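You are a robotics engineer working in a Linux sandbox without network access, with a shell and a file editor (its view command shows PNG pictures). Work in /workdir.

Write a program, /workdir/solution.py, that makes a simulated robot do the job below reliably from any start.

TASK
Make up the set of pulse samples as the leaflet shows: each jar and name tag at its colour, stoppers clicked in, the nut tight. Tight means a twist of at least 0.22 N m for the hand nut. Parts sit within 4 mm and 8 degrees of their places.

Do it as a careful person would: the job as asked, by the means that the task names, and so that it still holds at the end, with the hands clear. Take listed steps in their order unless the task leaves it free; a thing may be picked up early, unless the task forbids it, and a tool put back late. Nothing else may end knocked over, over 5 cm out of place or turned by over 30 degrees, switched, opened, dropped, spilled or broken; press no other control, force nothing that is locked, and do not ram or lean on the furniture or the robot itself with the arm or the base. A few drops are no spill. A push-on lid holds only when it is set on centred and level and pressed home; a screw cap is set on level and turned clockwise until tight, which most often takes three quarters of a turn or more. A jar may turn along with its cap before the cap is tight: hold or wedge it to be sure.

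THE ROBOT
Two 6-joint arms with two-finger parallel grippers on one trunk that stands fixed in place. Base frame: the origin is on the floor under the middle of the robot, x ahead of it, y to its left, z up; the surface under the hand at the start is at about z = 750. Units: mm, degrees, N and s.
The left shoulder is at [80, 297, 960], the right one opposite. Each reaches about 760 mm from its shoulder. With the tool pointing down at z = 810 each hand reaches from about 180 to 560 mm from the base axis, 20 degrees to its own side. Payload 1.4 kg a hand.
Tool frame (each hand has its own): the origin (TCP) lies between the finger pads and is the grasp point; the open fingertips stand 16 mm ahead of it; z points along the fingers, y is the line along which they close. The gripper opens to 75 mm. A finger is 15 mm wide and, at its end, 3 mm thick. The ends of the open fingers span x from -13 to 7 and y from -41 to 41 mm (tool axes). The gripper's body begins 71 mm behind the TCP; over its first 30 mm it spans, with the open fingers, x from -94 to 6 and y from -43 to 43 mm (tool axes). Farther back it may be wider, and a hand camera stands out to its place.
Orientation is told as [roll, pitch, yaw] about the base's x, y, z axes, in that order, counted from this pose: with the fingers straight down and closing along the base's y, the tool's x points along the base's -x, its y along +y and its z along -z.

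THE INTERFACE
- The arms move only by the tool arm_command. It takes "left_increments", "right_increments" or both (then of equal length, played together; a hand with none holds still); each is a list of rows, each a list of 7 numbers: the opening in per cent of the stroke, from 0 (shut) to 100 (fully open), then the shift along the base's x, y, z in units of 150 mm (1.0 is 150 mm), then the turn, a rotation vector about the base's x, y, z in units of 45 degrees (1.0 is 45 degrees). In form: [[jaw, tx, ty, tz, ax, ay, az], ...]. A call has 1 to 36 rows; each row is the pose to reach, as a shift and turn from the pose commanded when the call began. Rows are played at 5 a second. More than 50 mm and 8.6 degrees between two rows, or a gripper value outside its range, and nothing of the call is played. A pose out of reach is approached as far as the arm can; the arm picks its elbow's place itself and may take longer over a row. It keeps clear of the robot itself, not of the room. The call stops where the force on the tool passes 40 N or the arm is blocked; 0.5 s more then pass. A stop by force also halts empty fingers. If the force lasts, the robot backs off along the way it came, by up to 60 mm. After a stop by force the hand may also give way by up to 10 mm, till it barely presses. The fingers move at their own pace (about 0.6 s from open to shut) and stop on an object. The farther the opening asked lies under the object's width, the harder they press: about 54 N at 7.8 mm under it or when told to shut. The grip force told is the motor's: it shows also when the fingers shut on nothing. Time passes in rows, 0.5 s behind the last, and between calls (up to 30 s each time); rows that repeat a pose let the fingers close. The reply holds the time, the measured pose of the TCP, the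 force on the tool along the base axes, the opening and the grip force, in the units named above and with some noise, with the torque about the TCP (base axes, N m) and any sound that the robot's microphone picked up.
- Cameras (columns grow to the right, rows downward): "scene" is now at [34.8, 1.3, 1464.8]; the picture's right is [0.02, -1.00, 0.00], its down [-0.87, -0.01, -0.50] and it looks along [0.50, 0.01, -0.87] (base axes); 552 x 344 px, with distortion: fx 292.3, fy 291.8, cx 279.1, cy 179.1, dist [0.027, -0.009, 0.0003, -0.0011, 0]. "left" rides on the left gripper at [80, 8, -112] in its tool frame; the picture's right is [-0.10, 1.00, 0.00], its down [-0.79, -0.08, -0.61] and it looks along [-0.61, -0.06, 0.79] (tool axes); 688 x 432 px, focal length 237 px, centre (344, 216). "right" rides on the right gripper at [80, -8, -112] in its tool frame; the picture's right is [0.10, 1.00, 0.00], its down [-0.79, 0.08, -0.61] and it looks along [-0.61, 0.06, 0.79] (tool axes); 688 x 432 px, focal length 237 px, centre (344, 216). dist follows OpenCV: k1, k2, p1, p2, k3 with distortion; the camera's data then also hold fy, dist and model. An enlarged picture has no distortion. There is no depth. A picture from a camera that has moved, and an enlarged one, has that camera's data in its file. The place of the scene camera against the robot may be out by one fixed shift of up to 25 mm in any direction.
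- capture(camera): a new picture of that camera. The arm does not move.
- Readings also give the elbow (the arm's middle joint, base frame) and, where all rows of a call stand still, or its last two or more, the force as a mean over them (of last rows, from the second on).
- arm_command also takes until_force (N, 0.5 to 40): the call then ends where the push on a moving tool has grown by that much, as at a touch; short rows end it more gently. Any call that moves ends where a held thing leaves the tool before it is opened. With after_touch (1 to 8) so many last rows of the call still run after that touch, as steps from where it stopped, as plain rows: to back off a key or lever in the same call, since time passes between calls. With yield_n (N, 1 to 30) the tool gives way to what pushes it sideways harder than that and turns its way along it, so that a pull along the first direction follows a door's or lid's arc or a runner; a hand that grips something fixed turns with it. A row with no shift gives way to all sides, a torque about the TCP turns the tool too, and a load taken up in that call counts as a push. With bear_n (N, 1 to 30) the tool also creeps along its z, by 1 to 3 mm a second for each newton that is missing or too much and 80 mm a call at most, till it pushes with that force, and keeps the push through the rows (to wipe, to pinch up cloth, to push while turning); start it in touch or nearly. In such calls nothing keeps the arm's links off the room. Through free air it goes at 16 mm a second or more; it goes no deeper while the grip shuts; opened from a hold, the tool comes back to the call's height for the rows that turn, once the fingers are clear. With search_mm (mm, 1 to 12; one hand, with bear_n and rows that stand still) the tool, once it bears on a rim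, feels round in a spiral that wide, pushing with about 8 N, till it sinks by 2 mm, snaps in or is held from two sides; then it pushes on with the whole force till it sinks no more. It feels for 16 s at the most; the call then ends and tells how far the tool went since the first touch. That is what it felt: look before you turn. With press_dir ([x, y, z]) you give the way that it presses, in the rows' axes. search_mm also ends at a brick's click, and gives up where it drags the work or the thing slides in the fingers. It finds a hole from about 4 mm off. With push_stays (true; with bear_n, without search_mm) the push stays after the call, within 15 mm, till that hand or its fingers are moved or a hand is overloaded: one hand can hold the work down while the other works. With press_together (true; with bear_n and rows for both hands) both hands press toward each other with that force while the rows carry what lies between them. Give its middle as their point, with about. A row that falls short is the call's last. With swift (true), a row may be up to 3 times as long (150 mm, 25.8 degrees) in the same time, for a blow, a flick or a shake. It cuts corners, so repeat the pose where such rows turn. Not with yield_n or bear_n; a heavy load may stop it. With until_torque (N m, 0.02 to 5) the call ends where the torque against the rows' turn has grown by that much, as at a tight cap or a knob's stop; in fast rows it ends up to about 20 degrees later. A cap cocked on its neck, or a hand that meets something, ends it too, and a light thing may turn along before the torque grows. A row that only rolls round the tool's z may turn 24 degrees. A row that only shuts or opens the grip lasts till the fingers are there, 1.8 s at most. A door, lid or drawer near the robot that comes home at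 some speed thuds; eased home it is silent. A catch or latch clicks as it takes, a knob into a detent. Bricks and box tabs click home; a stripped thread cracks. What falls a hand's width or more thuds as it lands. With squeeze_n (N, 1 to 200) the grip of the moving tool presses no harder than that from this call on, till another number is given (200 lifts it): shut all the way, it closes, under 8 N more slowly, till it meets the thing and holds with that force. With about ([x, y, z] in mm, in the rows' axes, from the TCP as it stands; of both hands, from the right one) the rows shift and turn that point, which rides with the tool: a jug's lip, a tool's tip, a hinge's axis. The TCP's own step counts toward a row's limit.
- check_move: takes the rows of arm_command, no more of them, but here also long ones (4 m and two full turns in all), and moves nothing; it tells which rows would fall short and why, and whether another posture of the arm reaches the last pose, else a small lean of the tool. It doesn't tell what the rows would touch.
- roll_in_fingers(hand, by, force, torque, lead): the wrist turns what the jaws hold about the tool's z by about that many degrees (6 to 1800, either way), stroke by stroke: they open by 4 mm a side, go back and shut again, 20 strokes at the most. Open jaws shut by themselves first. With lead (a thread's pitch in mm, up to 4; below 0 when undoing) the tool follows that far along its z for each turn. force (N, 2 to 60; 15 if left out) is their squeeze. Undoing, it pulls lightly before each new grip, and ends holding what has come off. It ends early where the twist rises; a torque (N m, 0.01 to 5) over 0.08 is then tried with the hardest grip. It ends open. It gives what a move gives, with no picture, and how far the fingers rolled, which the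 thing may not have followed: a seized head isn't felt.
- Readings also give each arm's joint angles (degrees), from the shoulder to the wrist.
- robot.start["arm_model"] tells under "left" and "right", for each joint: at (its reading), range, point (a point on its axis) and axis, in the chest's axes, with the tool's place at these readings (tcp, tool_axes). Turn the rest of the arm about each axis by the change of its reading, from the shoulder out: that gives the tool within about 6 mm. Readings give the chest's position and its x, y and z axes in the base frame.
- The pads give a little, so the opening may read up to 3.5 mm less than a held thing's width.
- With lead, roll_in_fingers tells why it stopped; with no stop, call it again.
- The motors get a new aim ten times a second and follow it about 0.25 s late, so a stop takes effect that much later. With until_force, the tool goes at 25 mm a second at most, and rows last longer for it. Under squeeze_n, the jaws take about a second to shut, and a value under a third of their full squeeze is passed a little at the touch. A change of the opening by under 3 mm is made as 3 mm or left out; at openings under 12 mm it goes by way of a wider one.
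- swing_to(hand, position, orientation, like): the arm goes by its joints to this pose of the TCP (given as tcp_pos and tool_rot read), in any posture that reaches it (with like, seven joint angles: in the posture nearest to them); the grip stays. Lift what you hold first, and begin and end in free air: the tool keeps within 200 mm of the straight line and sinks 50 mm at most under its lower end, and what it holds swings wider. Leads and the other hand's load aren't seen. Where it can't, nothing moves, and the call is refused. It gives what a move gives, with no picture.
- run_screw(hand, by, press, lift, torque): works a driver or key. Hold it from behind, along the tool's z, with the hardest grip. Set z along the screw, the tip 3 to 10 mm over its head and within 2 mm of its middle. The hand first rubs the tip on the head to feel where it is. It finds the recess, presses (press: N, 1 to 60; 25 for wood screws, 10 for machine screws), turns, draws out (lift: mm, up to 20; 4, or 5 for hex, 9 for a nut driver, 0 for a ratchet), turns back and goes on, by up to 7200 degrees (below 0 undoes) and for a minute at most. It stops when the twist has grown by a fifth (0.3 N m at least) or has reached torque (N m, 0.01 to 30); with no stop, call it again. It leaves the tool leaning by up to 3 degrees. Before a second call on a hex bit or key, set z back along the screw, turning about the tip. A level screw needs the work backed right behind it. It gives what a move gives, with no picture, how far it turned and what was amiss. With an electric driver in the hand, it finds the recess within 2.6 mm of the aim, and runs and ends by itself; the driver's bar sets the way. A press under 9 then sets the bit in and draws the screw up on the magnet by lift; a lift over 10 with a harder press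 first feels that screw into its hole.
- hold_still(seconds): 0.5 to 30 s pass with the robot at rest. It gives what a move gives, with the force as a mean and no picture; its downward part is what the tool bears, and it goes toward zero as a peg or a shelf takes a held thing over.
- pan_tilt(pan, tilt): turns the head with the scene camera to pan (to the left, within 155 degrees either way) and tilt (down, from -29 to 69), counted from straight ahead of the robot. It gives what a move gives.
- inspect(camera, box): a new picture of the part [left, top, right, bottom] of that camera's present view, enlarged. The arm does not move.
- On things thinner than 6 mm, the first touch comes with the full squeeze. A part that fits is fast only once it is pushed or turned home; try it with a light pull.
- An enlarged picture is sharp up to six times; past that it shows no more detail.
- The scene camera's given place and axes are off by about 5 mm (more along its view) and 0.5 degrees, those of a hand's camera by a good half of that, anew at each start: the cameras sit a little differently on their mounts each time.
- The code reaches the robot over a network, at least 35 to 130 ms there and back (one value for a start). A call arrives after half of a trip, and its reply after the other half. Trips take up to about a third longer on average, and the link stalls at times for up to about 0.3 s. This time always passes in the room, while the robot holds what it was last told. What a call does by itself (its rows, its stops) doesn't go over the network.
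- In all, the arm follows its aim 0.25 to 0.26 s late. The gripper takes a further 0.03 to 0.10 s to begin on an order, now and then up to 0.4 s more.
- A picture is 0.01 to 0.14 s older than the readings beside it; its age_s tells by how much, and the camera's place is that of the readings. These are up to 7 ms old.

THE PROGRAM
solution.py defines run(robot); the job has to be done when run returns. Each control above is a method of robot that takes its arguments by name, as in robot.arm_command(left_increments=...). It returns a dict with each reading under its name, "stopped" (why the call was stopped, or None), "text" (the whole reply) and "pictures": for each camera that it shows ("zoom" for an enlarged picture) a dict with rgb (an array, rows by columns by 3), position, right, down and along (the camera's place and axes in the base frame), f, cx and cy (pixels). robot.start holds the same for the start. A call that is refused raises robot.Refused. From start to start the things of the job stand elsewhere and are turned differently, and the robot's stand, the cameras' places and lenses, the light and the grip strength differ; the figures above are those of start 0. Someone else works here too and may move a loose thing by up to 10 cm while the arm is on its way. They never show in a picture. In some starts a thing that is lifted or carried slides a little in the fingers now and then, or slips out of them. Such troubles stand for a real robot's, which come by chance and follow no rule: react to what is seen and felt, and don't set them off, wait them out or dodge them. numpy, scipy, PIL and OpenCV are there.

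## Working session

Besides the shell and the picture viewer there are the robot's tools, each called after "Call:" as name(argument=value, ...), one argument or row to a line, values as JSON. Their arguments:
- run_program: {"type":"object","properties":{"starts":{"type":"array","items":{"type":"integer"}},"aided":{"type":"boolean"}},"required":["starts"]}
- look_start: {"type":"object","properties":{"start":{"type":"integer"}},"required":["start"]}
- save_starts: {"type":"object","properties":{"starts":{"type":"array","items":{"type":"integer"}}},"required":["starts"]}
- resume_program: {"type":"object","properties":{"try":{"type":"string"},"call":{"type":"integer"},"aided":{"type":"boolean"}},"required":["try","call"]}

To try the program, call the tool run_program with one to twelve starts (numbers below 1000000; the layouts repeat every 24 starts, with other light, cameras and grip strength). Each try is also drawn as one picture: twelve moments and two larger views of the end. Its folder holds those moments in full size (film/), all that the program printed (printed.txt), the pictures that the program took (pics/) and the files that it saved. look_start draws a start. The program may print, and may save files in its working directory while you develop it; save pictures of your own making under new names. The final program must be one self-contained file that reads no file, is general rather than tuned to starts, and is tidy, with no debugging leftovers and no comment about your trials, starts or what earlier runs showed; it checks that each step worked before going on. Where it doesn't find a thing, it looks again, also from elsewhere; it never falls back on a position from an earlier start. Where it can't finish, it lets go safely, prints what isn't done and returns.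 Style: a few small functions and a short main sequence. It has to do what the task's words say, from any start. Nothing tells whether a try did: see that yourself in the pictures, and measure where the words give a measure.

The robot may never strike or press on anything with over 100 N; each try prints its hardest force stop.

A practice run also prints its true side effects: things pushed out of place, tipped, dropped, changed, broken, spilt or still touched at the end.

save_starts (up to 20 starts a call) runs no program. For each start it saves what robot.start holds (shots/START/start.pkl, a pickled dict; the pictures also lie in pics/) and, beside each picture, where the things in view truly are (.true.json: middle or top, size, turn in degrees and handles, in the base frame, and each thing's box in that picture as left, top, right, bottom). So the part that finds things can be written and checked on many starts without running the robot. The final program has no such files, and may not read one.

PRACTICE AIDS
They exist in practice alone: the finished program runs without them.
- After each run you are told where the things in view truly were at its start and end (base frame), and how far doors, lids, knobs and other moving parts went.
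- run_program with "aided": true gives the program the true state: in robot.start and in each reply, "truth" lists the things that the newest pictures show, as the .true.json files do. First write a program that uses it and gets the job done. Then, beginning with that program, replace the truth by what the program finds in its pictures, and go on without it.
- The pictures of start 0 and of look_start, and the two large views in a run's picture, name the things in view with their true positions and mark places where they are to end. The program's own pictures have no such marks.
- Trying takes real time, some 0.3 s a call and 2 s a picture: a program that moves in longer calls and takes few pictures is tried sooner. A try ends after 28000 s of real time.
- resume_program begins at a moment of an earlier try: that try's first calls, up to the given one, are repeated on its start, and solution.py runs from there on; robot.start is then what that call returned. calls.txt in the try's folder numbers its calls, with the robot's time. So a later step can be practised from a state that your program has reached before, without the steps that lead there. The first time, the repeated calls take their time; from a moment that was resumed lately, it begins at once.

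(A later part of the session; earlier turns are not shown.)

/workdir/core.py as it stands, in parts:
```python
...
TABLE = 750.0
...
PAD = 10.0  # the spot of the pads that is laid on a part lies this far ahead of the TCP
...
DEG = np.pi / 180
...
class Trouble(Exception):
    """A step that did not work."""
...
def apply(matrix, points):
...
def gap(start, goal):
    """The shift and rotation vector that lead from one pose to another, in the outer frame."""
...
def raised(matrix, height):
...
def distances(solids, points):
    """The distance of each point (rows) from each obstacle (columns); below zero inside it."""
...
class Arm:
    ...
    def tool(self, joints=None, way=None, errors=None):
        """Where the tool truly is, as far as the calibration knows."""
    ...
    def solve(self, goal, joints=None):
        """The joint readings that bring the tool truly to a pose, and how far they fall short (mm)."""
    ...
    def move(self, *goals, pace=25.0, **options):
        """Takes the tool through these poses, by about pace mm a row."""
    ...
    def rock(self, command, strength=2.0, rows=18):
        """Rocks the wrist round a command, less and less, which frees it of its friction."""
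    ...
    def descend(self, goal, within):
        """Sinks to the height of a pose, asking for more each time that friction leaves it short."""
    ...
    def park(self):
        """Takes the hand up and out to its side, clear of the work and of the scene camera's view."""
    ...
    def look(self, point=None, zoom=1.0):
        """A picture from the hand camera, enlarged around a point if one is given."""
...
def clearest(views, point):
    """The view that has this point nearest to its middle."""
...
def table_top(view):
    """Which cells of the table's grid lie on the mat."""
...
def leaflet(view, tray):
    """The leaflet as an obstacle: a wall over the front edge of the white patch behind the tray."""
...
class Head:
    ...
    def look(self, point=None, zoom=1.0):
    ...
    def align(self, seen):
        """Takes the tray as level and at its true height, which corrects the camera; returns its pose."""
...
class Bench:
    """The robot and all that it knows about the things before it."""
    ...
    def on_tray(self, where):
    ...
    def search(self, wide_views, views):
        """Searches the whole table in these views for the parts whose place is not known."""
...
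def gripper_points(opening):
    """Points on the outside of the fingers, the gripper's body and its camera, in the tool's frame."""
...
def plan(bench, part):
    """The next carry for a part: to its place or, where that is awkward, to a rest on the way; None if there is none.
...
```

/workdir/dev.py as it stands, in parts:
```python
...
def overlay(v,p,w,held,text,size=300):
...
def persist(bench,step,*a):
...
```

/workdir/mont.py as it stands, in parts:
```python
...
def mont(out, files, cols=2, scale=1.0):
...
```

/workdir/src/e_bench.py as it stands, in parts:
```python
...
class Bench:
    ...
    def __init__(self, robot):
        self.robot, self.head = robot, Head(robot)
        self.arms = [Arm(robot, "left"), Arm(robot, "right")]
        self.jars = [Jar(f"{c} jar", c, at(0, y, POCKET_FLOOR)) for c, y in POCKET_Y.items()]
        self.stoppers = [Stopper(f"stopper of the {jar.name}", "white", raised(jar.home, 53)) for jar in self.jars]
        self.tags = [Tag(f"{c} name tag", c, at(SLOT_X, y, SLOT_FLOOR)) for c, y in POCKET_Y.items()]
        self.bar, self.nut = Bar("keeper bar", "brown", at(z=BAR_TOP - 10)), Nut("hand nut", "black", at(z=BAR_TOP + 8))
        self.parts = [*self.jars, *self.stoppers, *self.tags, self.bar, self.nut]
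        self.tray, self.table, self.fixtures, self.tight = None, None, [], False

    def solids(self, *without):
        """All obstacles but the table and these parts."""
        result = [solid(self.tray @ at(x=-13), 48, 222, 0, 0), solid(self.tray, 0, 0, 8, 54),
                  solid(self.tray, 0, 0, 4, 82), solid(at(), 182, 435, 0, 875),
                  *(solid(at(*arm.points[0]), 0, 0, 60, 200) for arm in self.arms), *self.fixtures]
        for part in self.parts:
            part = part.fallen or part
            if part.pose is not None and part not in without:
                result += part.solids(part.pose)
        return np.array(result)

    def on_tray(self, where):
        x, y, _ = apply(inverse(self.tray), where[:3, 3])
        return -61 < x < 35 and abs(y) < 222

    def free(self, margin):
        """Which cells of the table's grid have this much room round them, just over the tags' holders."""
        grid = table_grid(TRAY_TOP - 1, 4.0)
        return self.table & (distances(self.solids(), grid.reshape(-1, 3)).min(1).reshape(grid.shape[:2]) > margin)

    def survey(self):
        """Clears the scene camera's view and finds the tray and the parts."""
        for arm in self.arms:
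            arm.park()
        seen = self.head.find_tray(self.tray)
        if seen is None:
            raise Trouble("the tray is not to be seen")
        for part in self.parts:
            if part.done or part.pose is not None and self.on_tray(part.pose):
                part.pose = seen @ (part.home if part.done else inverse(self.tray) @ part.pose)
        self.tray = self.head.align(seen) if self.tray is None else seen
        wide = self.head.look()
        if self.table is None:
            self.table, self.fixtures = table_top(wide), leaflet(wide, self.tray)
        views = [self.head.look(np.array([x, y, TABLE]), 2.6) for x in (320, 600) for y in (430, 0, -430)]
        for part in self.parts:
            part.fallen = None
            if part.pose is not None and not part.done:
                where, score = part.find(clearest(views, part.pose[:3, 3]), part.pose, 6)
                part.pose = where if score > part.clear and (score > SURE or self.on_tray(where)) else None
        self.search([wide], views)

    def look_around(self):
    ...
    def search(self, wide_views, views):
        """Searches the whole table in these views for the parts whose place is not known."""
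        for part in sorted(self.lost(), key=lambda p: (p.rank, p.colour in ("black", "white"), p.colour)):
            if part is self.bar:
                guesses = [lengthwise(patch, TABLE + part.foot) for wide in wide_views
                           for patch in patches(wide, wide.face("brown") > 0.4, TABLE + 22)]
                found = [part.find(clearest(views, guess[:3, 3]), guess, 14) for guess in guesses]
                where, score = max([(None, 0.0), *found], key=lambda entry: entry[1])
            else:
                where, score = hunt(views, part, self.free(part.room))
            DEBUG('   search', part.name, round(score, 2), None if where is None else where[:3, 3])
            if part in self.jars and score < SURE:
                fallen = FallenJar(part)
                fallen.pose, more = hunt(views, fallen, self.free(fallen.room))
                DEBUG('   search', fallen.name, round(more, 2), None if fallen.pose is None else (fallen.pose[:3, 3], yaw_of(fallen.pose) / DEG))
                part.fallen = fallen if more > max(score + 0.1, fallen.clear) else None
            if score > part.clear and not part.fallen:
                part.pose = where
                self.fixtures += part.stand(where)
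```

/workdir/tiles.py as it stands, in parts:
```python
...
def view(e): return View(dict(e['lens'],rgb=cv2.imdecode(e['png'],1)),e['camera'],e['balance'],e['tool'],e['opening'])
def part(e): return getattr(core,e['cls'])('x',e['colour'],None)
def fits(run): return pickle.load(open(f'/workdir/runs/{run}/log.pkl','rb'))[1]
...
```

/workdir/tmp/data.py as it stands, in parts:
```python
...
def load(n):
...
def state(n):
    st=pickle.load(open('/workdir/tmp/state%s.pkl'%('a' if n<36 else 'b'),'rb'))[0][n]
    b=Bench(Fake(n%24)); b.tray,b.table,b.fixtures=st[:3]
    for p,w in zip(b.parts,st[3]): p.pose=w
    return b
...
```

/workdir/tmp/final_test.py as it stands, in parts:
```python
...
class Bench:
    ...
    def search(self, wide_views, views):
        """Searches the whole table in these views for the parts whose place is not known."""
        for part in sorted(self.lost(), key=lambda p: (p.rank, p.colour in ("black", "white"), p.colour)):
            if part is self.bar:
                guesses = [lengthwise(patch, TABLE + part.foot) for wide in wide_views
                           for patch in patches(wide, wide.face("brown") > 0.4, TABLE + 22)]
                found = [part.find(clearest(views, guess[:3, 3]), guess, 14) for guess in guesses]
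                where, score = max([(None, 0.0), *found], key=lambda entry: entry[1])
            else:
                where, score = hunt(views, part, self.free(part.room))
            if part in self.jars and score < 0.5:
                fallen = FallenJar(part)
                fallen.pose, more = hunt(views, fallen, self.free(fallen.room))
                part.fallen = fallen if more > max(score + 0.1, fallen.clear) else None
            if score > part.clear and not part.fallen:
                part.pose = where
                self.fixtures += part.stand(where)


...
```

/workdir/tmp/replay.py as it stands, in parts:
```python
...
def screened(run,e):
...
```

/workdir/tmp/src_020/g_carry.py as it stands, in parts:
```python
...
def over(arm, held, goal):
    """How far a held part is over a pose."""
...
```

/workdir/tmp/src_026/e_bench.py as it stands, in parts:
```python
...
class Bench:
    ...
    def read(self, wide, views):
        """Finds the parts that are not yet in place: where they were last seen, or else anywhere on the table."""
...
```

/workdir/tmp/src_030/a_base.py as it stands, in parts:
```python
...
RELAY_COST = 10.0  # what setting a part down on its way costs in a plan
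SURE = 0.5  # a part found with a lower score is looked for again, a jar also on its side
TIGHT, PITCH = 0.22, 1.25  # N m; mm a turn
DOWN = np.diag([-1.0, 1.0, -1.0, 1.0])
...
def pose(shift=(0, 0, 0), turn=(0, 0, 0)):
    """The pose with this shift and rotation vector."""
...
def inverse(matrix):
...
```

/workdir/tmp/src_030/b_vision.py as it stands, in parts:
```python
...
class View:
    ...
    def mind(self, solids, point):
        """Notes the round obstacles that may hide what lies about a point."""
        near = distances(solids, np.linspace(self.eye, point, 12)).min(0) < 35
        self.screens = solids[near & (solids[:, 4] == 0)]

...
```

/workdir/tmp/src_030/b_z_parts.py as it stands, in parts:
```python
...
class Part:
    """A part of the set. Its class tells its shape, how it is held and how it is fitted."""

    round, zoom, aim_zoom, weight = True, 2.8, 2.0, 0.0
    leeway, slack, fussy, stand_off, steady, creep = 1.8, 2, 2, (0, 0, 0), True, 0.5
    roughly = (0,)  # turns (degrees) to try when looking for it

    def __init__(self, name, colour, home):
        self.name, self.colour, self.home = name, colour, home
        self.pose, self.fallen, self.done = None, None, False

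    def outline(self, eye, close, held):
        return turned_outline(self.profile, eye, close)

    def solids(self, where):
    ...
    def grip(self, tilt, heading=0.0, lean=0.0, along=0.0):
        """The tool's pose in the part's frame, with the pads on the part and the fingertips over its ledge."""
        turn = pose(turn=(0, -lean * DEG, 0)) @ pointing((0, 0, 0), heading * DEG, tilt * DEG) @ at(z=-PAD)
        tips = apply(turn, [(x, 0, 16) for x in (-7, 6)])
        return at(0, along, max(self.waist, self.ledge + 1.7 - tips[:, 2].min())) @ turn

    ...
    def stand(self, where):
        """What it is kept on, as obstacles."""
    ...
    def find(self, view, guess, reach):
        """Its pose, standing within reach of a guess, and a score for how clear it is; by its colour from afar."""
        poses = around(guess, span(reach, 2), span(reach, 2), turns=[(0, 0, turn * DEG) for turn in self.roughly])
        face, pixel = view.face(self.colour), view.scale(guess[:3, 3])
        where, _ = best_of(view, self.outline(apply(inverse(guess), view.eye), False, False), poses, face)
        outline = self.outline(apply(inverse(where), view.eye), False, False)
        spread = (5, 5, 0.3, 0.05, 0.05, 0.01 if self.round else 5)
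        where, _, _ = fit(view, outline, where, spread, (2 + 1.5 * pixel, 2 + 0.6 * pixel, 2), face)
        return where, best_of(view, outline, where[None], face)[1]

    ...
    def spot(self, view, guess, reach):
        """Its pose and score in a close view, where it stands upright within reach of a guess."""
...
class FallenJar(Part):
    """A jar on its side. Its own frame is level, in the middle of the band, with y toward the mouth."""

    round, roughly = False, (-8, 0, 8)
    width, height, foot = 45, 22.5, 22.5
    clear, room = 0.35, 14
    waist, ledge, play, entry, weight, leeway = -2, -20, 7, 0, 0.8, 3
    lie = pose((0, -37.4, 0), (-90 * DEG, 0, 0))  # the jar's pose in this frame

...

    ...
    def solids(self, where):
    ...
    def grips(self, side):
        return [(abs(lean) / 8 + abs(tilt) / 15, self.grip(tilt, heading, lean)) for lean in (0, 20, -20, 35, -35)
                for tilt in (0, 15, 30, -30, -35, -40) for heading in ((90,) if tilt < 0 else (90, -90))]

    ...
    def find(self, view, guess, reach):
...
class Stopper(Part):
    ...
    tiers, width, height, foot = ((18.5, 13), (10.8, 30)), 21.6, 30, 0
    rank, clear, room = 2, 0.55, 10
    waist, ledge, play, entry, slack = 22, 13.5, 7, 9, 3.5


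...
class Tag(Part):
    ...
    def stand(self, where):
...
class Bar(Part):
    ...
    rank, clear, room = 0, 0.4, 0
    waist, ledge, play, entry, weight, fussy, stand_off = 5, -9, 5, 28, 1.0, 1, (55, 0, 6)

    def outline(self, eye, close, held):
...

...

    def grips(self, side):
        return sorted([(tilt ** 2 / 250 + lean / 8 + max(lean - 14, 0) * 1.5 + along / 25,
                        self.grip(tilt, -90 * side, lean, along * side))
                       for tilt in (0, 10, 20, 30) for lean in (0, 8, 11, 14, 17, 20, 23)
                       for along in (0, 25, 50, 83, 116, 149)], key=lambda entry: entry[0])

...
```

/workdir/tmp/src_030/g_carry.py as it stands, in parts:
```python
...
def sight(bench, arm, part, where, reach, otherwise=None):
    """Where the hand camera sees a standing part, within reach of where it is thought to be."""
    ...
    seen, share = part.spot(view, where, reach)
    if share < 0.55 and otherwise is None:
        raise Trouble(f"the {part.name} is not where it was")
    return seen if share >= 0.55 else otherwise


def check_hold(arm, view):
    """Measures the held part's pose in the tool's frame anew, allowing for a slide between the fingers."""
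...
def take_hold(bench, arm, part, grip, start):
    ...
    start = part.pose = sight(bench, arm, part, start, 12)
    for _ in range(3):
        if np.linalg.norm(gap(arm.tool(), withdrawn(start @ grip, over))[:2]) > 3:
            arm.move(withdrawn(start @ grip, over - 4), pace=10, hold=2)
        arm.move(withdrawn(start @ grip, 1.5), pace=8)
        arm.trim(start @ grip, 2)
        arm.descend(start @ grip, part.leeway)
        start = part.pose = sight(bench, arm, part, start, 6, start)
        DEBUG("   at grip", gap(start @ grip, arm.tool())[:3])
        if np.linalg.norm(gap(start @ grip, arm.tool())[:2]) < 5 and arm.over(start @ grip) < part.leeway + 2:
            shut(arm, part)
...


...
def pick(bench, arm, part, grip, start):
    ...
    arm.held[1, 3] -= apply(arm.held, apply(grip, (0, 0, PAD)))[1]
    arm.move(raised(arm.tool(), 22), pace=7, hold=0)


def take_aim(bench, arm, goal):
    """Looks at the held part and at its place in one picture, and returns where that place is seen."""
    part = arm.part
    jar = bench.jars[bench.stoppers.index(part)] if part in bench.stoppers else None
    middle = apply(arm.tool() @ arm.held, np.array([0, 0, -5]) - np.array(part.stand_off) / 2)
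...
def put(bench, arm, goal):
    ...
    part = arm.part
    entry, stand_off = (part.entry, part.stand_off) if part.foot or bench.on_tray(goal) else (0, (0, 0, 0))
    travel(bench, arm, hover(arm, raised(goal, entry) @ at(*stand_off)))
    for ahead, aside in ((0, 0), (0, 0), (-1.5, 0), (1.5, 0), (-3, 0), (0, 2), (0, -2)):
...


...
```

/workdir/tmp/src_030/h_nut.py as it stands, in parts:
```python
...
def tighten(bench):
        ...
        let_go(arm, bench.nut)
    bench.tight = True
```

View /workdir/tmp/t.png

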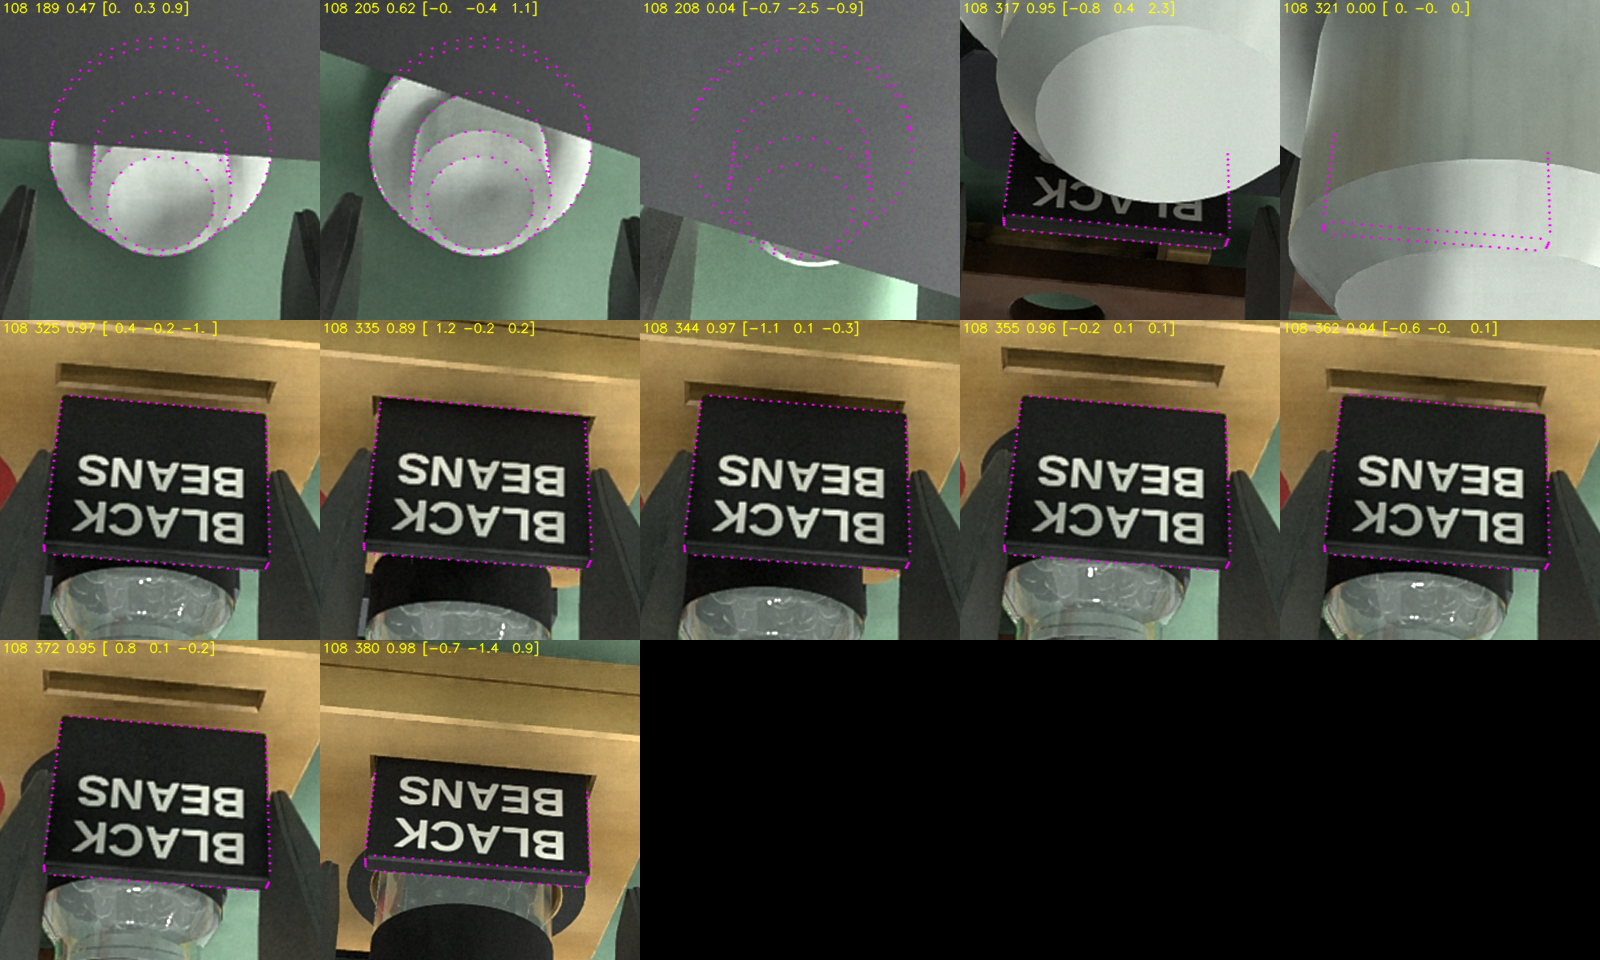

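```bash
cd /workdir && cat > tmp/ed.py <<'EOF'
def sub(f,a,b):
    f='/workdir/src/'+f
    t=open(f).read(); assert t.count(a)==1,(f,a,t.count(a)); open(f,'w').write(t.replace(a,b))
EOF
cd tmp && python3 - <<'EOF'
from ed import sub
sub('b_vision.py','''        """Notes the round obstacles that may hide what lies about a point."""''','''        """Notes the round or tall obstacles that may hide what lies about a point."""''')
sub('b_vision.py','self.screens = solids[near & (solids[:, 4] == 0)]','self.screens = solids[near & ((solids[:, 4] == 0) | (solids[:, -1] > TABLE + 110))]')
sub('b_z_parts.py','''        tips = apply(turn, [(x, 0, 16) for x in (-7, 6)])
''','''        tips = apply(turn, [(x, side * (self.width / 2 + self.play), 16) for x in (-7, 6) for side in (1, -1)])
''')
sub('b_z_parts.py','''    waist, ledge, play, entry, weight, fussy, stand_off = 5, -9, 5, 28, 1.0, 1, (55, 0, 6)
''','''    waist, ledge, play, entry, weight, leeway, fussy, stand_off = 3.5, -13.4, 5, 28, 1.0, 1, 1, (55, 0, 6)
''')
sub('b_z_parts.py','''max(lean - 14, 0) * 1.5 + along / 25,''','''max(lean - 14, 0) * 1.5 + along / 15,''')
sub('b_z_parts.py','''for tilt in (0, 10, 20, 30) for lean in (0, 8, 11, 14, 17, 20, 23)
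                       for along in (0, 25, 50, 83, 116, 149)]''','''for tilt in (10, 20, 30) for lean in (0, 8, 11, 14, 17, 20, 23)
                       for along in (0, 25, 50, 133, 149)]''')
sub('b_z_parts.py','for lean in (0, 20, -20, 35, -35)\n','for lean in (0, 20, -20, 30, -30)\n')
sub('b_z_parts.py','waist, ledge, play, entry, weight, leeway = -2, -20, 7, 0, 0.8, 3','waist, ledge, play, entry, weight, leeway = -2, -21, 7, 0, 0.8, 3')
sub('g_carry.py','''        start = part.pose = sight(bench, arm, part, start, 6, start)
''','''        start = part.pose = sight(bench, arm, part, start, 6, start)
        arm.descend(start @ grip, part.leeway + 0.7)
''')
sub('g_carry.py','''    arm.move(raised(arm.tool(), 22), pace=7, hold=0)
''','''    arm.move(raised(arm.tool(), 22), pace=7, hold=0)
    if part is bench.bar:
        before = arm.held
        check_hold(arm, arm.look())
        if np.linalg.norm(gap(before, arm.held)[3:]) > 3.5 * DEG:
            raise Trouble("the bar tips in the fingers")
''')
sub('g_carry.py','''    for _ in range(3):
        if arm.over(mouth) < -depth:
            break
        arm.rock(command, 3.5, 24)
''','''    heights = [np.inf] * 3
    while -depth < arm.over(mouth) < max(heights[-3:]) - 1 and len(heights) < 9:
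        heights.append(arm.over(mouth))
        arm.rock(command, 3.5, 24)
''')
sub('g_carry.py','''    entry, stand_off = (part.entry, part.stand_off) if part.foot or bench.on_tray(goal) else (0, (0, 0, 0))
''','''    entry, stand_off = (part.entry, part.stand_off) if part in bench.tags or bench.on_tray(goal) else (0, (0, 0, 0))
''')
EOF
cd .. && ./build.sh && cat > tmp/t1.py <<'EOF'
import sys; sys.path.insert(0,'/workdir/tmp')
from replay import *
T=[]
for run,ns in (('030_start108',(189,205,208)),):
  for e in fits(run):
    if e['n'] in ns:
        v=screened(run,e); p=part(e); w,s=p.spot(v,e['guess'],12); print(e['n'],s,gap(e['guess'],w)[:3],len(v.screens))
        T.append(dev.overlay(v,p,w,False,f"{e['n']} {s:.2f}",400))
mont('tmp/t.png',T,3,1)
EOF
python3 tmp/t1.py
```

```text
189 0.0 [0. 0. 0.] 1
205 0.0 [0. 0. 0.] 1
208 0.0 [0. 0. 0.] 1
```

View /workdir/tmp/t.png

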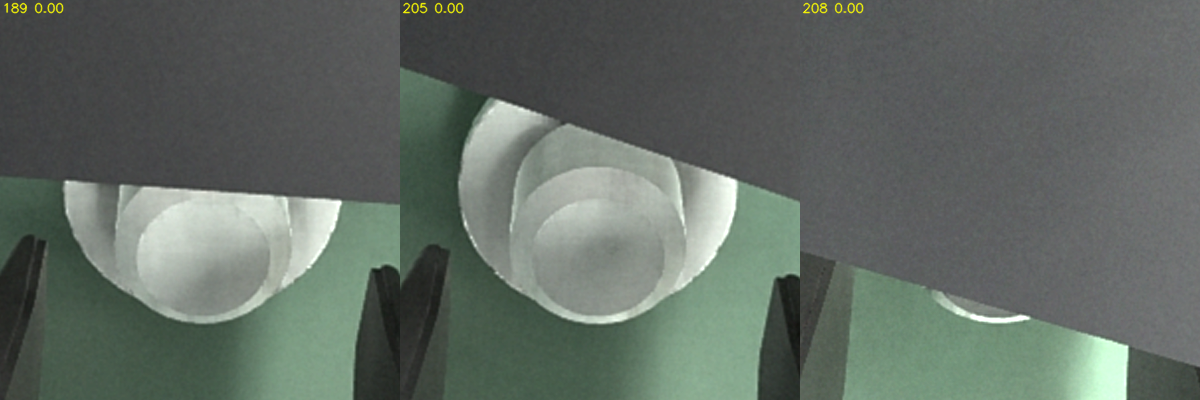

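```bash
cd /workdir && cat > tmp/t2.py <<'EOF'
import sys; sys.path.insert(0,'/workdir/tmp')
from replay import *
rows=[]
for e in fits('030_start108'):
    if e['n'] in (189,205,208):
        v=view(e); im=v.lens['rgb'].astype(float); g=im[...,1]-(im[...,0]+im[...,2])/2
        pts=[]
        for c in range(10,im.shape[1]-10,12):
            col=cv2.GaussianBlur(g,(0,0),1.5)[:,c]; k=np.argmax(col>9)
            if k>3 and col[k:k+15].min()>8: pts.append((c,k))
        pts=np.array(pts,float); 
        for _ in range(4):
            a=np.polyfit(pts[:,0],pts[:,1],1); r=np.abs(np.polyval(a,pts[:,0])-pts[:,1]); pts=pts[r<max(2,np.median(r)*1.5)]
        L=v.lens; rays=np.c_[(pts[:,0]+.5-L['cx'])/L['f'],(pts[:,1]+.5-L['cy'])/L['f'],np.ones(len(pts))]@v.camera[:3,:3].T
        print(e['n'],v.eye,len(pts),[ (z,(v.eye+rays*((z-v.eye[2])/rays[:,2:]))[[0,-1],0].round(1)) for z in (750,800,830,850,860,875)])
EOF
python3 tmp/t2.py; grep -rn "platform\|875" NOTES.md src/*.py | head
```

```text
189 [ 129.63 -393.49  920.21] 42 [(750, array([216. , 213.9])), (800, array([190.6, 189.2])), (830, array([175.4, 174.3])), (850, array([165.3, 164.4])), (860, array([160.2, 159.5])), (875, array([152.6, 152. ]))]
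205 [ 134.69 -413.61  920.81] 44 [(750, array([207.4, 205.4])), (800, array([186.1, 184.7])), (830, array([173.4, 172.3])), (850, array([164.8, 164. ])), (860, array([160.6, 159.9])), (875, array([154.2, 153.7]))]
208 [ 134.79 -413.94  895.71] 30 [(750, array([237.6, 235.1])), (800, array([202.3, 200.7])), (830, array([181.2, 180. ])), (850, array([167. , 166.2])), (860, array([160. , 159.4])), (875, array([149.4, 149. ]))]
src/e_bench.py:19:                  solid(self.tray, 0, 0, 4, 82), solid(at(), 182, 435, 0, 875),
```

```bash
cd /workdir && cd tmp && python3 - <<'EOF'
from ed import sub
sub('b_vision.py','''        """Notes the round or tall obstacles that may hide what lies about a point."""''','''        """Notes the round obstacles that may hide what lies about a point."""''')
sub('b_vision.py','self.screens = solids[near & ((solids[:, 4] == 0) | (solids[:, -1] > TABLE + 110))]','self.screens = solids[near & (solids[:, 4] == 0)]')
EOF
cd ..; ./build.sh; grep -h -B1 "FAILED.*not where" runs/02[5-8]*/log.txt runs/030*/log.txt | grep see | cut -c1-120; python3 - <<'EOF'
import glob,re,collections,numpy as np
S=collections.defaultdict(list)
for f in glob.glob('/workdir/runs/02[78]*/log.txt')+glob.glob('/workdir/runs/030*/log.txt'):
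    L=open(f).read().splitlines()
    for i,l in enumerate(L[:-2]):
        if ' tilt ' in l and 'see' in L[i+1] and 'FAILED' not in L[i+2]:
            m=re.search(r'see (.*): ([\d.]+)',L[i+1]); k='stopper' if 'stopper' in m[1] else m[1].split()[-1]
            S[k].append(float(m[2]))
for k,v in S.items(): print(k,len(v),np.sort(v)[:8])
EOF
```

```text
   [150] see orange jar: 0.10 d[-0.17 12.75  0.27] r[ 0.  0. -0.]
   [191] see stopper of the orange jar: 0.37 d[0.01 0.68 0.87] r[ 0.04 -0.    0.  ]
   [207] see stopper of the orange jar: 0.35 d[-0.84 -0.4   1.45] r[-0.01 -0.01 -0.  ]
   [223] see stopper of the orange jar: 0.43 d[-0.41 -0.11  1.32] r[-0.03 -0.01 -0.  ]
   [239] see stopper of the orange jar: 0.46 d[-0.36 -0.08  1.38] r[-0.02  0.   -0.  ]
   [255] see stopper of the orange jar: 0.47 d[-0.67 -0.23  1.36] r[-0.03  0.01  0.  ]
   [271] see stopper of the orange jar: 0.50 d[-0.43 -0.24  1.5 ] r[-0.08  0.    0.  ]
   [491] see hand nut: 0.05 d[-0.13 -8.3   0.04] r[0. 0. 0.]
   [184] see stopper of the orange jar: 0.09 d[ 6.44 -3.87 -0.33] r[-0.01 -0.01 -0.  ]
   [189] see stopper of the orange jar: 0.47 d[0.02 0.3  0.86] r[-0.05  0.01  0.  ]
   [499] see keeper bar: 0.55 d[8.26 7.68 2.67] r[ 0.03 -0.02  0.01]
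   [515] see keeper bar: 0.34 d[12.25 -3.32  1.18] r[-0.07 -0.04 -0.35]
   [531] see keeper bar: 0.44 d[13.72  2.69  1.93] r[-0.06 -0.06 -0.46]
   [547] see keeper bar: 0.34 d[ 12.71 -12.43   0.39] r[ 0.04 -0.04 -0.29]
   [65] see red jar: 0.13 d[ 6.8  -4.61  0.27] r[ 0.02 -0.01  0.  ]
jar 93 [0.79 0.81 0.82 0.82 0.82 0.87 0.87 0.89]
stopper 89 [0.62 0.79 0.8  0.81 0.82 0.83 0.83 0.83]
tag 81 [0.69 0.79 0.83 0.83 0.83 0.83 0.85 0.85]
bar 13 [0.55 0.91 0.93 0.94 0.94 0.95 0.95 0.95]
nut 21 [0.61 0.63 0.65 0.66 0.69 0.7  0.71 0.72]
```

```bash
cd /workdir && cd tmp && python3 - <<'EOF'
from ed import sub
sub('b_z_parts.py','''    leeway, slack, fussy, stand_off, steady, creep = 1.8, 2, 2, (0, 0, 0), True, 0.5
''','''    leeway, slack, fussy, stand_off, steady, creep, plain = 1.8, 2, 2, (0, 0, 0), True, 0.5, 0.55
''')
sub('b_z_parts.py','rank, clear, room = 2, 0.55, 10','rank, clear, room, plain = 2, 0.55, 10, 0.33')
sub('g_carry.py','''    if share < 0.55 and otherwise is None:
        raise Trouble(f"the {part.name} is not where it was")
    return seen if share >= 0.55 else otherwise
''','''    if share < part.plain and otherwise is None:
        raise Trouble(f"the {part.name} is not where it was")
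    return seen if share >= part.plain else otherwise
''')
EOF
cd ..; ./build.sh; for r in 118 123; do awk '/^hand nut/{f=1} f' runs/030_start$r/log.txt | grep -E "height|wring|stroke|stopped" | cut -c1-100 | sed 's/stopped in row/row/' | awk '{printf "%s ;", $0} END{print ""}' | sed 's/  */ /g' | cut -c1-2600; done
```

```text
 stroke -118 [0] [ 1.99 0.94 -0.77] ; height 8.009589889207746 ; stroke -118 [0] [ 1.01 -1.23 2.19] ; height 7.083000688974266 ; stroke -118 [0] [ 0.38 -1.68 2.14] ; height 6.3982365387922755 ; stroke -118 [0] [ 1.37 -1.35 1.62] ; height 5.712137351056867 ; stroke -118 [0] [ 0.57 -1.49 0.95] ; height 5.205819357729297 ; stroke -118 [0] [ 0.55 -1.37 0.96] ; height 4.455925956119586 ; stroke -118 [0] [ 0.64 -1.56 1.62] ; height 3.830386618080979 ; stroke -118 [0] [ 1.22 -0.72 2.2 ] ; height 3.2541260601485646 ; stroke -118 [0] [ 0.68 -1.52 1.62] ; height 2.655211748970032 ; stroke -118 [0] [ 0.4 -1.83 1.38] ; height 1.9683543246444515 ; stroke -118 [0] [ 0.44 -2.07 1.71] ; height 1.4177461280727357 ; stroke -118 [0] [-0.14 -2.21 1.3 ] ; height 0.7168563506712644 ; [593] arm_command stopped=row 6 (left hand): the torque grew by the amount asked; the ; stroke 35 [0] [1.85 0.05 2.62] ; height 0.5704143080780568 ; wring 6 0.52 ; stroke 58 [0] [1.77 0.8 2.87] ; height 0.6023888865605613 ;
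 stroke -126 [0] [ 0.07 1.58 -3. ] ; height 8.372635802857303 ; stroke -125 [0] [-0.51 -0.41 3.85] ; height 7.6579163010993625 ; stroke -126 [0] [-0.34 0.11 3.13] ; height 6.9969032124864725 ; stroke -125 [0] [-0.09 0.43 3.49] ; height 6.426530718305344 ; stroke -126 [0] [0.19 0.66 2.58] ; height 5.773842876556159 ; stroke -125 [0] [0.67 0.89 2.79] ; height 5.254427503205989 ; stroke -125 [0] [-0.47 0.05 2.15] ; height 4.507665297601875 ; stroke -126 [0] [0.3 0.77 2.59] ; height 3.8149553333892072 ; stroke -126 [0] [-0.17 0.19 3.1 ] ; height 3.24381999913885 ; stroke -125 [0] [-0.35 0.05 2.4 ] ; height 2.5287022352435997 ; stroke -126 [0] [-0.27 0.39 3.59] ; height 1.974559783128143 ; stroke -126 [0] [-0.38 0.49 2.35] ; height 1.3211247887950321 ; [526] arm_command stopped=row 8 (left hand): the torque grew by the amount asked; the ; stroke 8 [0] [0.2 0.61 3.49] ; height 0.9009515606721834 ; wring 6 0.48 ; wring 9 0.54 ; stroke 48 [0] [0.31 0.8 2.53] ; height 1.0332125178516662 ;
```

```bash
cd /workdir && python3 - <<'EOF'
import pickle,numpy as np
for run,a in (('030_start118',560),('030_start123',505)):
    LOG,F=pickle.load(open(f'runs/{run}/log.pkl','rb'))
    for n,name,k,r in LOG:
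        if n>=a and name=='arm_command' and 'left_increments' in k:
            rows=np.array(k['left_increments'])
            print(n,len(rows),'jaw',round(rows[-1,0]),'turn %.1f'%(rows[-1,6]*45),'yaw',r['left_tool_rot'][2],'T',r['left_wrist_torque'],'F',r['left_force'],'w',r['left_width'],'STOP' if r['stopped'] else '',r.get('heard') or '')
    print()
EOF
```

```text
560 28 jaw 65 turn 179.6 yaw 59.8 T [-0.06, -0.01, -0.06] F [-5.2, 3.8, -0.1] w 48.9  
562 4 jaw 0 turn -0.0 yaw 59.8 T [-0.05, -0.02, 0.03] F [-4.7, 5.0, -2.5] w 33.7  
563 28 jaw 0 turn 179.3 yaw -120.6 T [0.06, 0.01, 0.14] F [-8.1, 3.6, -0.3] w 33.7  
564 4 jaw 65 turn 0.8 yaw -120.7 T [0.03, 0.01, 0.01] F [-0.5, 0.3, -0.4] w 48.7  
565 28 jaw 65 turn 179.6 yaw 59.6 T [-0.09, -0.02, -0.04] F [-7.4, 4.7, -0.3] w 48.7  
567 4 jaw 0 turn -0.3 yaw 59.6 T [-0.05, 0.0, 0.0] F [-1.6, 1.4, 0.7] w 33.7  
568 28 jaw 0 turn 179.5 yaw -120.4 T [0.2, 0.24, 0.09] F [-4.5, 1.7, 0.8] w 33.7  
569 4 jaw 65 turn 1.0 yaw -120.6 T [-0.04, -0.03, -0.01] F [-5.2, 2.3, -1.8] w 48.9  
570 28 jaw 65 turn 179.3 yaw 60.0 T [-0.07, 0.01, -0.07] F [-3.7, 3.3, 0.7] w 48.9  
572 4 jaw 0 turn 0.1 yaw 60.2 T [0.06, 0.07, 0.02] F [2.2, -1.2, 1.0] w 33.7  
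573 28 jaw 0 turn 179.2 yaw -120.3 T [0.09, 0.06, 0.11] F [-7.7, 3.4, -0.2] w 33.7  
574 4 jaw 65 turn 1.2 yaw -120.4 T [-0.02, -0.07, 0.0] F [-3.1, 1.8, -0.3] w 48.7  
575 28 jaw 65 turn 179.1 yaw 59.8 T [-0.1, -0.05, -0.03] F [-8.1, 5.7, -1.0] w 48.7  
577 4 jaw 0 turn -0.1 yaw 59.9 T [-0.04, -0.11, -0.01] F [1.3, -0.1, -0.6] w 33.7  
578 28 jaw 0 turn 179.4 yaw -120.4 T [-0.06, -0.13, 0.09] F [-7.2, 2.8, 0.1] w 33.7  
579 4 jaw 65 turn 1.1 yaw -120.4 T [0.01, -0.04, 0.03] F [-6.5, 3.0, -1.3] w 48.9  
580 28 jaw 65 turn 179.2 yaw 59.7 T [-0.1, 0.0, -0.08] F [-7.8, 6.1, -0.4] w 48.9  
582 4 jaw 0 turn -0.1 yaw 59.8 T [-0.09, -0.13, 0.01] F [-4.0, 2.9, -0.8] w 33.7  
583 28 jaw 0 turn 179.5 yaw -120.2 T [0.11, -0.03, 0.09] F [-5.7, 1.6, 0.5] w 33.7  
584 4 jaw 65 turn 1.2 yaw -120.4 T [-0.02, -0.07, 0.03] F [-4.8, 2.7, -1.4] w 48.7  
585 28 jaw 65 turn 179.1 yaw 59.9 T [-0.12, 0.02, -0.07] F [-7.9, 6.2, -1.3] w 48.7  
587 4 jaw 0 turn 0.1 yaw 60.1 T [-0.18, -0.27, 0.0] F [-2.6, 1.9, 0.2] w 33.7  
588 28 jaw 0 turn 179.2 yaw -120.1 T [0.17, 0.07, 0.15] F [-8.3, 2.7, 0.1] w 33.7  
589 4 jaw 65 turn 1.3 yaw -120.3 T [-0.04, -0.04, -0.05] F [-3.7, 1.4, -0.2] w 48.7  
590 28 jaw 65 turn 179.0 yaw 59.7 T [-0.1, -0.02, -0.05] F [-7.9, 6.0, -0.6] w 48.7  
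592 4 jaw 0 turn -0.2 yaw 59.9 T [-0.08, -0.08, 0.01] F [-0.5, 1.5, 0.0] w 33.7  
593 28 jaw 0 turn 179.5 yaw 33.1 T [-0.25, -0.07, -0.28] F [-0.8, 2.5, 0.4] w 33.7 STOP 
595 4 jaw 65 turn 0.1 yaw 33.3 T [-0.05, -0.04, 0.0] F [-4.0, 2.5, -1.5] w 48.9  
596 8 jaw 65 turn 26.5 yaw 59.3 T [-0.14, -0.03, -0.08] F [-7.6, 5.1, -0.7] w 48.9  
598 4 jaw 0 turn -0.6 yaw 59.4 T [0.17, 0.22, 0.06] F [-3.5, 2.9, -0.4] w 34.2  
599 10 jaw 0 turn -6.6 yaw 56.3 T [-0.1, -0.08, 0.52] F [6.0, -3.5, 0.7] w 34.2  
600 4 jaw 65 turn 3.5 yaw 55.6 T [-0.03, 0.01, -0.03] F [-2.4, 2.2, -0.8] w 49.1  
601 5 jaw 65 turn 3.3 yaw 59.6 T [-0.09, 0.02, -0.06] F [-6.4, 3.8, -0.3] w 49.1  
603 4 jaw 65 turn -0.0 yaw 59.7 T [-0.02, -0.03, 0.01] F [-2.7, 1.3, -0.9] w 49.1  
604 4 jaw 65 turn 0.2 yaw 59.7 T [-0.07, -0.1, 0.03] F [0.9, 0.2, -2.8] w 49.1  
605 3 jaw 65 turn -0.1 yaw 59.8 T [-0.05, -0.02, 0.01] F [-5.7, 3.3, -2.2] w 49.1  

505 4 jaw 0 turn -0.1 yaw 54.5 T [-0.1, 0.03, -0.04] F [-5.2, 4.0, 0.3] w 33.8  
506 28 jaw 0 turn 179.5 yaw -126.6 T [-0.06, -0.23, 0.12] F [-11.0, 6.8, -0.1] w 33.8  
507 4 jaw 65 turn 0.7 yaw -126.6 T [-0.05, -0.07, 0.0] F [-5.4, 3.1, -2.3] w 48.6  
508 28 jaw 65 turn 179.6 yaw 54.4 T [-0.09, 0.02, -0.1] F [-3.1, 3.1, -1.6] w 48.6  
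510 4 jaw 0 turn -0.3 yaw 54.5 T [0.09, 0.19, 0.03] F [1.2, -0.1, 0.1] w 33.8  
511 28 jaw 0 turn 179.7 yaw -126.3 T [0.39, 0.37, 0.08] F [-7.2, 3.8, 0.9] w 33.8  
512 4 jaw 65 turn 1.1 yaw -126.6 T [-0.07, -0.04, -0.05] F [-3.9, 3.6, -2.0] w 48.6  
513 28 jaw 65 turn 179.3 yaw 54.6 T [-0.11, -0.01, -0.07] F [-5.5, 6.1, -1.1] w 48.6  
515 4 jaw 0 turn -0.1 yaw 54.5 T [0.03, 0.21, 0.01] F [-2.0, 1.9, 0.7] w 33.8  
516 28 jaw 0 turn 179.5 yaw -126.6 T [-0.16, -0.33, 0.1] F [-11.0, 7.5, 0.3] w 33.8  
517 4 jaw 65 turn 0.7 yaw -126.7 T [0.0, -0.02, -0.02] F [-1.9, 2.1, -0.7] w 48.6  
518 28 jaw 65 turn 179.6 yaw 54.5 T [-0.11, 0.03, -0.08] F [-6.5, 6.9, -0.7] w 48.6  
520 4 jaw 0 turn -0.1 yaw 54.5 T [-0.12, -0.08, 0.0] F [-5.5, 4.6, 0.8] w 33.8  
521 28 jaw 0 turn 179.5 yaw -126.6 T [-0.02, -0.11, 0.05] F [-10.9, 6.1, -0.3] w 33.8  
522 4 jaw 65 turn 0.7 yaw -126.7 T [0.01, -0.04, 0.0] F [-2.3, 1.0, -0.6] w 48.6  
523 28 jaw 65 turn 179.6 yaw 54.3 T [-0.11, 0.03, -0.07] F [-7.7, 5.9, -1.0] w 48.6  
525 4 jaw 0 turn -0.3 yaw 54.3 T [-0.12, -0.05, -0.07] F [0.8, 0.3, 0.2] w 33.8  
526 28 jaw 0 turn 179.8 yaw 8.7 T [0.01, -0.06, -0.3] F [-1.1, 0.9, 0.4] w 33.8 STOP 
528 4 jaw 65 turn 0.1 yaw 8.7 T [0.01, -0.04, 0.0] F [-0.4, 0.1, 0.0] w 48.6  
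529 11 jaw 65 turn 45.8 yaw 54.2 T [-0.09, 0.04, -0.08] F [-4.0, 3.4, 0.0] w 48.6  
531 4 jaw 0 turn -0.5 yaw 54.2 T [-0.29, -0.27, -0.03] F [-5.4, 4.4, -0.1] w 34.7  
532 10 jaw 0 turn -6.7 yaw 50.8 T [0.07, 0.18, 0.48] F [5.9, -4.0, -0.2] w 34.7  
533 10 jaw 0 turn -3.3 yaw 48.0 T [0.22, 0.32, 0.54] F [9.2, -6.7, 2.8] w 34.7  
534 4 jaw 65 turn 3.7 yaw 47.6 T [0.03, 0.0, -0.03] F [5.4, -3.0, 1.1] w 48.6  
535 5 jaw 65 turn 6.5 yaw 54.2 T [-0.09, -0.03, -0.05] F [-8.2, 7.7, -2.0] w 48.6  
537 4 jaw 65 turn -0.1 yaw 54.2 T [-0.03, -0.07, 0.01] F [-6.5, 6.3, -2.6] w 48.6  
538 5 jaw 65 turn -0.0 yaw 54.3 T [-0.02, -0.03, 0.03] F [-0.9, 1.3, -2.8] w 48.6  
539 3 jaw 65 turn 0.0 yaw 54.7 T [-0.05, -0.09, 0.03] F [-9.5, 6.6, -3.1] w 48.6  
```

```bash
cd /workdir && cat >> dev.py <<'EOF'

def only(pick_parts,tight=False):
    """Practice: fits only some of the parts."""
    @guarded
    def run(robot):
        b=Bench(robot); core.persist(b,prepare)
        try:
            for parts in pick_parts(b):
                while not all(p.done for p in parts): core.persist(b,fit_next,parts)
            if tight: core.persist(b,tighten)
        except Trouble as e: print('gave up',e)
        for a in b.arms: a.park()
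    return run
EOF
cat > solution.py <<'EOF'
import sys; sys.path.insert(0,'/workdir')
from dev import only
run=only(lambda b:[[b.bar]])
EOF
cd tmp; cat > barplan2.py <<'EOF'
from data import *
for n in map(int,sys.argv[1:]):
    b=state(n)
    for p in b.jars+b.stoppers+b.tags: p.pose=b.tray@p.home; p.done=True
    p=b.bar; way=plan(b,p)
    if not way: print(n,'FAIL'); continue
    arm,g,st,goal=way; pts=gripper_points(p.width+2*p.play)
    print(n,arm.name[0],'lean %.0f tilt %.0f'%(np.degrees(np.arcsin(abs(g[2,1]))),np.degrees(np.arcsin(abs(g[2,0])))),apply(g,(0,0,PAD)),'tab %.1f'%(apply(st@g,pts)[:,2].min()-TABLE),'goal room %.1f'%distances(b.solids(p),apply(goal@g,pts)).min(),'elbow %.0f'%(arm.solve(st@g)[0][2]/DEG),flush=True)
EOF
(python3 barplan2.py $(seq 24 35) > pt_a.txt 2>&1 & python3 barplan2.py $(seq 36 47) > pt_b.txt 2>&1; wait); cat pt_a.txt pt_b.txt
```

```text
24 l lean 14 tilt 19 [  0.  133.    3.5] tab 2.7 goal room 6.4 elbow 49
25 l lean 14 tilt 19 [  0.  133.    3.5] tab 2.7 goal room 6.4 elbow 50
26 l lean 14 tilt 10 [  0.  149.    3.5] tab 3.4 goal room 10.6 elbow 45
27 r lean 20 tilt 28 [   0.   -149.      4.55] tab 0.9 goal room 10.6 elbow 46
28 l lean 14 tilt 19 [0.  0.  3.5] tab 2.9 goal room 12.7 elbow 45
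29 l lean 14 tilt 19 [  0.  149.    3.5] tab 2.7 goal room 11.3 elbow 48
30 r lean 14 tilt 29 [   0.  -133.     3.5] tab 2.2 goal room 6.6 elbow 47
31 r lean 14 tilt 19 [   0.  -133.     3.5] tab 2.5 goal room 6.4 elbow 48
32 r lean 14 tilt 10 [   0.  -149.     3.5] tab 3.4 goal room 10.6 elbow 48
33 l lean 14 tilt 29 [  0.  149.    3.5] tab 2.0 goal room 11.8 elbow 48
34 l lean 17 tilt 10 [  0.  149.    3.5] tab 2.0 goal room 11.2 elbow 47
35 l lean 14 tilt 29 [  0.  149.    3.5] tab 2.2 goal room 11.8 elbow 45
36 r lean 14 tilt 10 [   0.  -149.     3.5] tab 3.7 goal room 10.6 elbow 48
37 r lean 11 tilt 10 [0.  0.  3.5] tab 4.8 goal room 14.4 elbow 49
38 l lean 14 tilt 19 [  0.  133.    3.5] tab 2.6 goal room 6.4 elbow 48
39 l lean 14 tilt 19 [0.  0.  3.5] tab 2.9 goal room 12.7 elbow 48
40 l lean 14 tilt 10 [  0.  149.    3.5] tab 3.5 goal room 10.6 elbow 49
41 r lean 17 tilt 29 [   0.  -149.     3.5] tab 1.0 goal room 11.0 elbow 44
42 l lean 14 tilt 10 [  0.  149.    3.5] tab 3.5 goal room 10.6 elbow 46
43 l lean 14 tilt 19 [  0.  149.    3.5] tab 2.7 goal room 11.3 elbow 49
44 r lean 14 tilt 29 [   0.  -133.     3.5] tab 2.3 goal room 6.6 elbow 46
45 r lean 11 tilt 29 [0.  0.  3.5] tab 3.3 goal room 14.7 elbow 49
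46 l lean 14 tilt 19 [  0.  133.    3.5] tab 2.6 goal room 6.4 elbow 48
47 l lean 14 tilt 10 [  0.  149.    3.5] tab 3.4 goal room 10.6 elbow 50
```

```bash
cd /workdir/tmp && python3 - <<'EOF'
from ed import sub
sub('e_bench.py','''        for part in self.parts:
            if part.done or part.pose is not None and self.on_tray(part.pose):
                part.pose = seen @ (part.home if part.done else inverse(self.tray) @ part.pose)
        self.tray = self.head.align(seen) if self.tray is None else seen
        wide = self.head.look()
        if self.table is None:
            self.table, self.fixtures = table_top(wide), leaflet(wide, self.tray)
        views = [self.head.look(np.array([x, y, TABLE]), 2.6) for x in (320, 600) for y in (430, 0, -430)]
        for part in self.parts:
            part.fallen = None
            if part.pose is not None and not part.done:
                where, score = part.find(clearest(views, part.pose[:3, 3]), part.pose, 6)
                part.pose = where if score > part.clear and (score > SURE or self.on_tray(where)) else None
        self.search([wide], views)
''','''        before, self.tray = self.tray, self.head.align(seen) if self.tray is None else seen
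        wide = self.head.look()
        if before is None:
            self.table, self.leaflet = table_top(wide), leaflet(wide, self.tray)
        views = [self.head.look(np.array([x, y, TABLE]), 2.6) for x in (320, 600) for y in (430, 0, -430)]
        for part in self.parts:
            last, part.pose, part.fallen = part.pose, self.tray @ part.home if part.done else None, None
            guess = None if part.done or last is None else self.tray @ inverse(before) @ last
            if guess is not None and self.on_tray(guess):
                where, score = part.find(clearest(views, guess[:3, 3]), guess, 6)
                part.pose = where if score > part.clear else None
        self.search([wide], views)
''')
sub('e_bench.py','self.tray, self.table, self.fixtures, self.tight = None, None, [], False','self.tray, self.table, self.leaflet, self.stands = None, None, [], {}')
sub('e_bench.py','for arm in self.arms), *self.fixtures]','for arm in self.arms), *self.leaflet]')
sub('e_bench.py','''        for part in self.parts:
            part = part.fallen or part
''','''        for part in self.parts:
            result += self.stands.get(part, [])
            part = part.fallen or part
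''')
sub('e_bench.py','''                part.pose = where
                self.fixtures += part.stand(where)
''','''                part.pose, self.stands[part] = where, part.stand(where)
''')
sub('e_bench.py','score < SURE:','score < 0.5:')
sub('a_base.py','SURE = 0.5  # a part found with a lower score is looked for again, a jar also on its side\n','')
sub('h_nut.py','    bench.tight = True\n','')
sub('b_z_parts.py','spread = (5, 5, 0.3, 0.05, 0.05, 0.01 if self.round else 5)','spread = (5, 5, 0.03, 0.02, 0.02, 0.01 if self.round else 5)')
EOF
sed -i 's/b.tray,b.table,b.fixtures=st\[:3\]/b.tray,b.table,b.leaflet=st[:3]/' data.py; cd ..; ./build.sh; python3 -c "import core"; grep -n "fixtures\|\.tight" src/*.py dev.py
```

```text
(no output)
```

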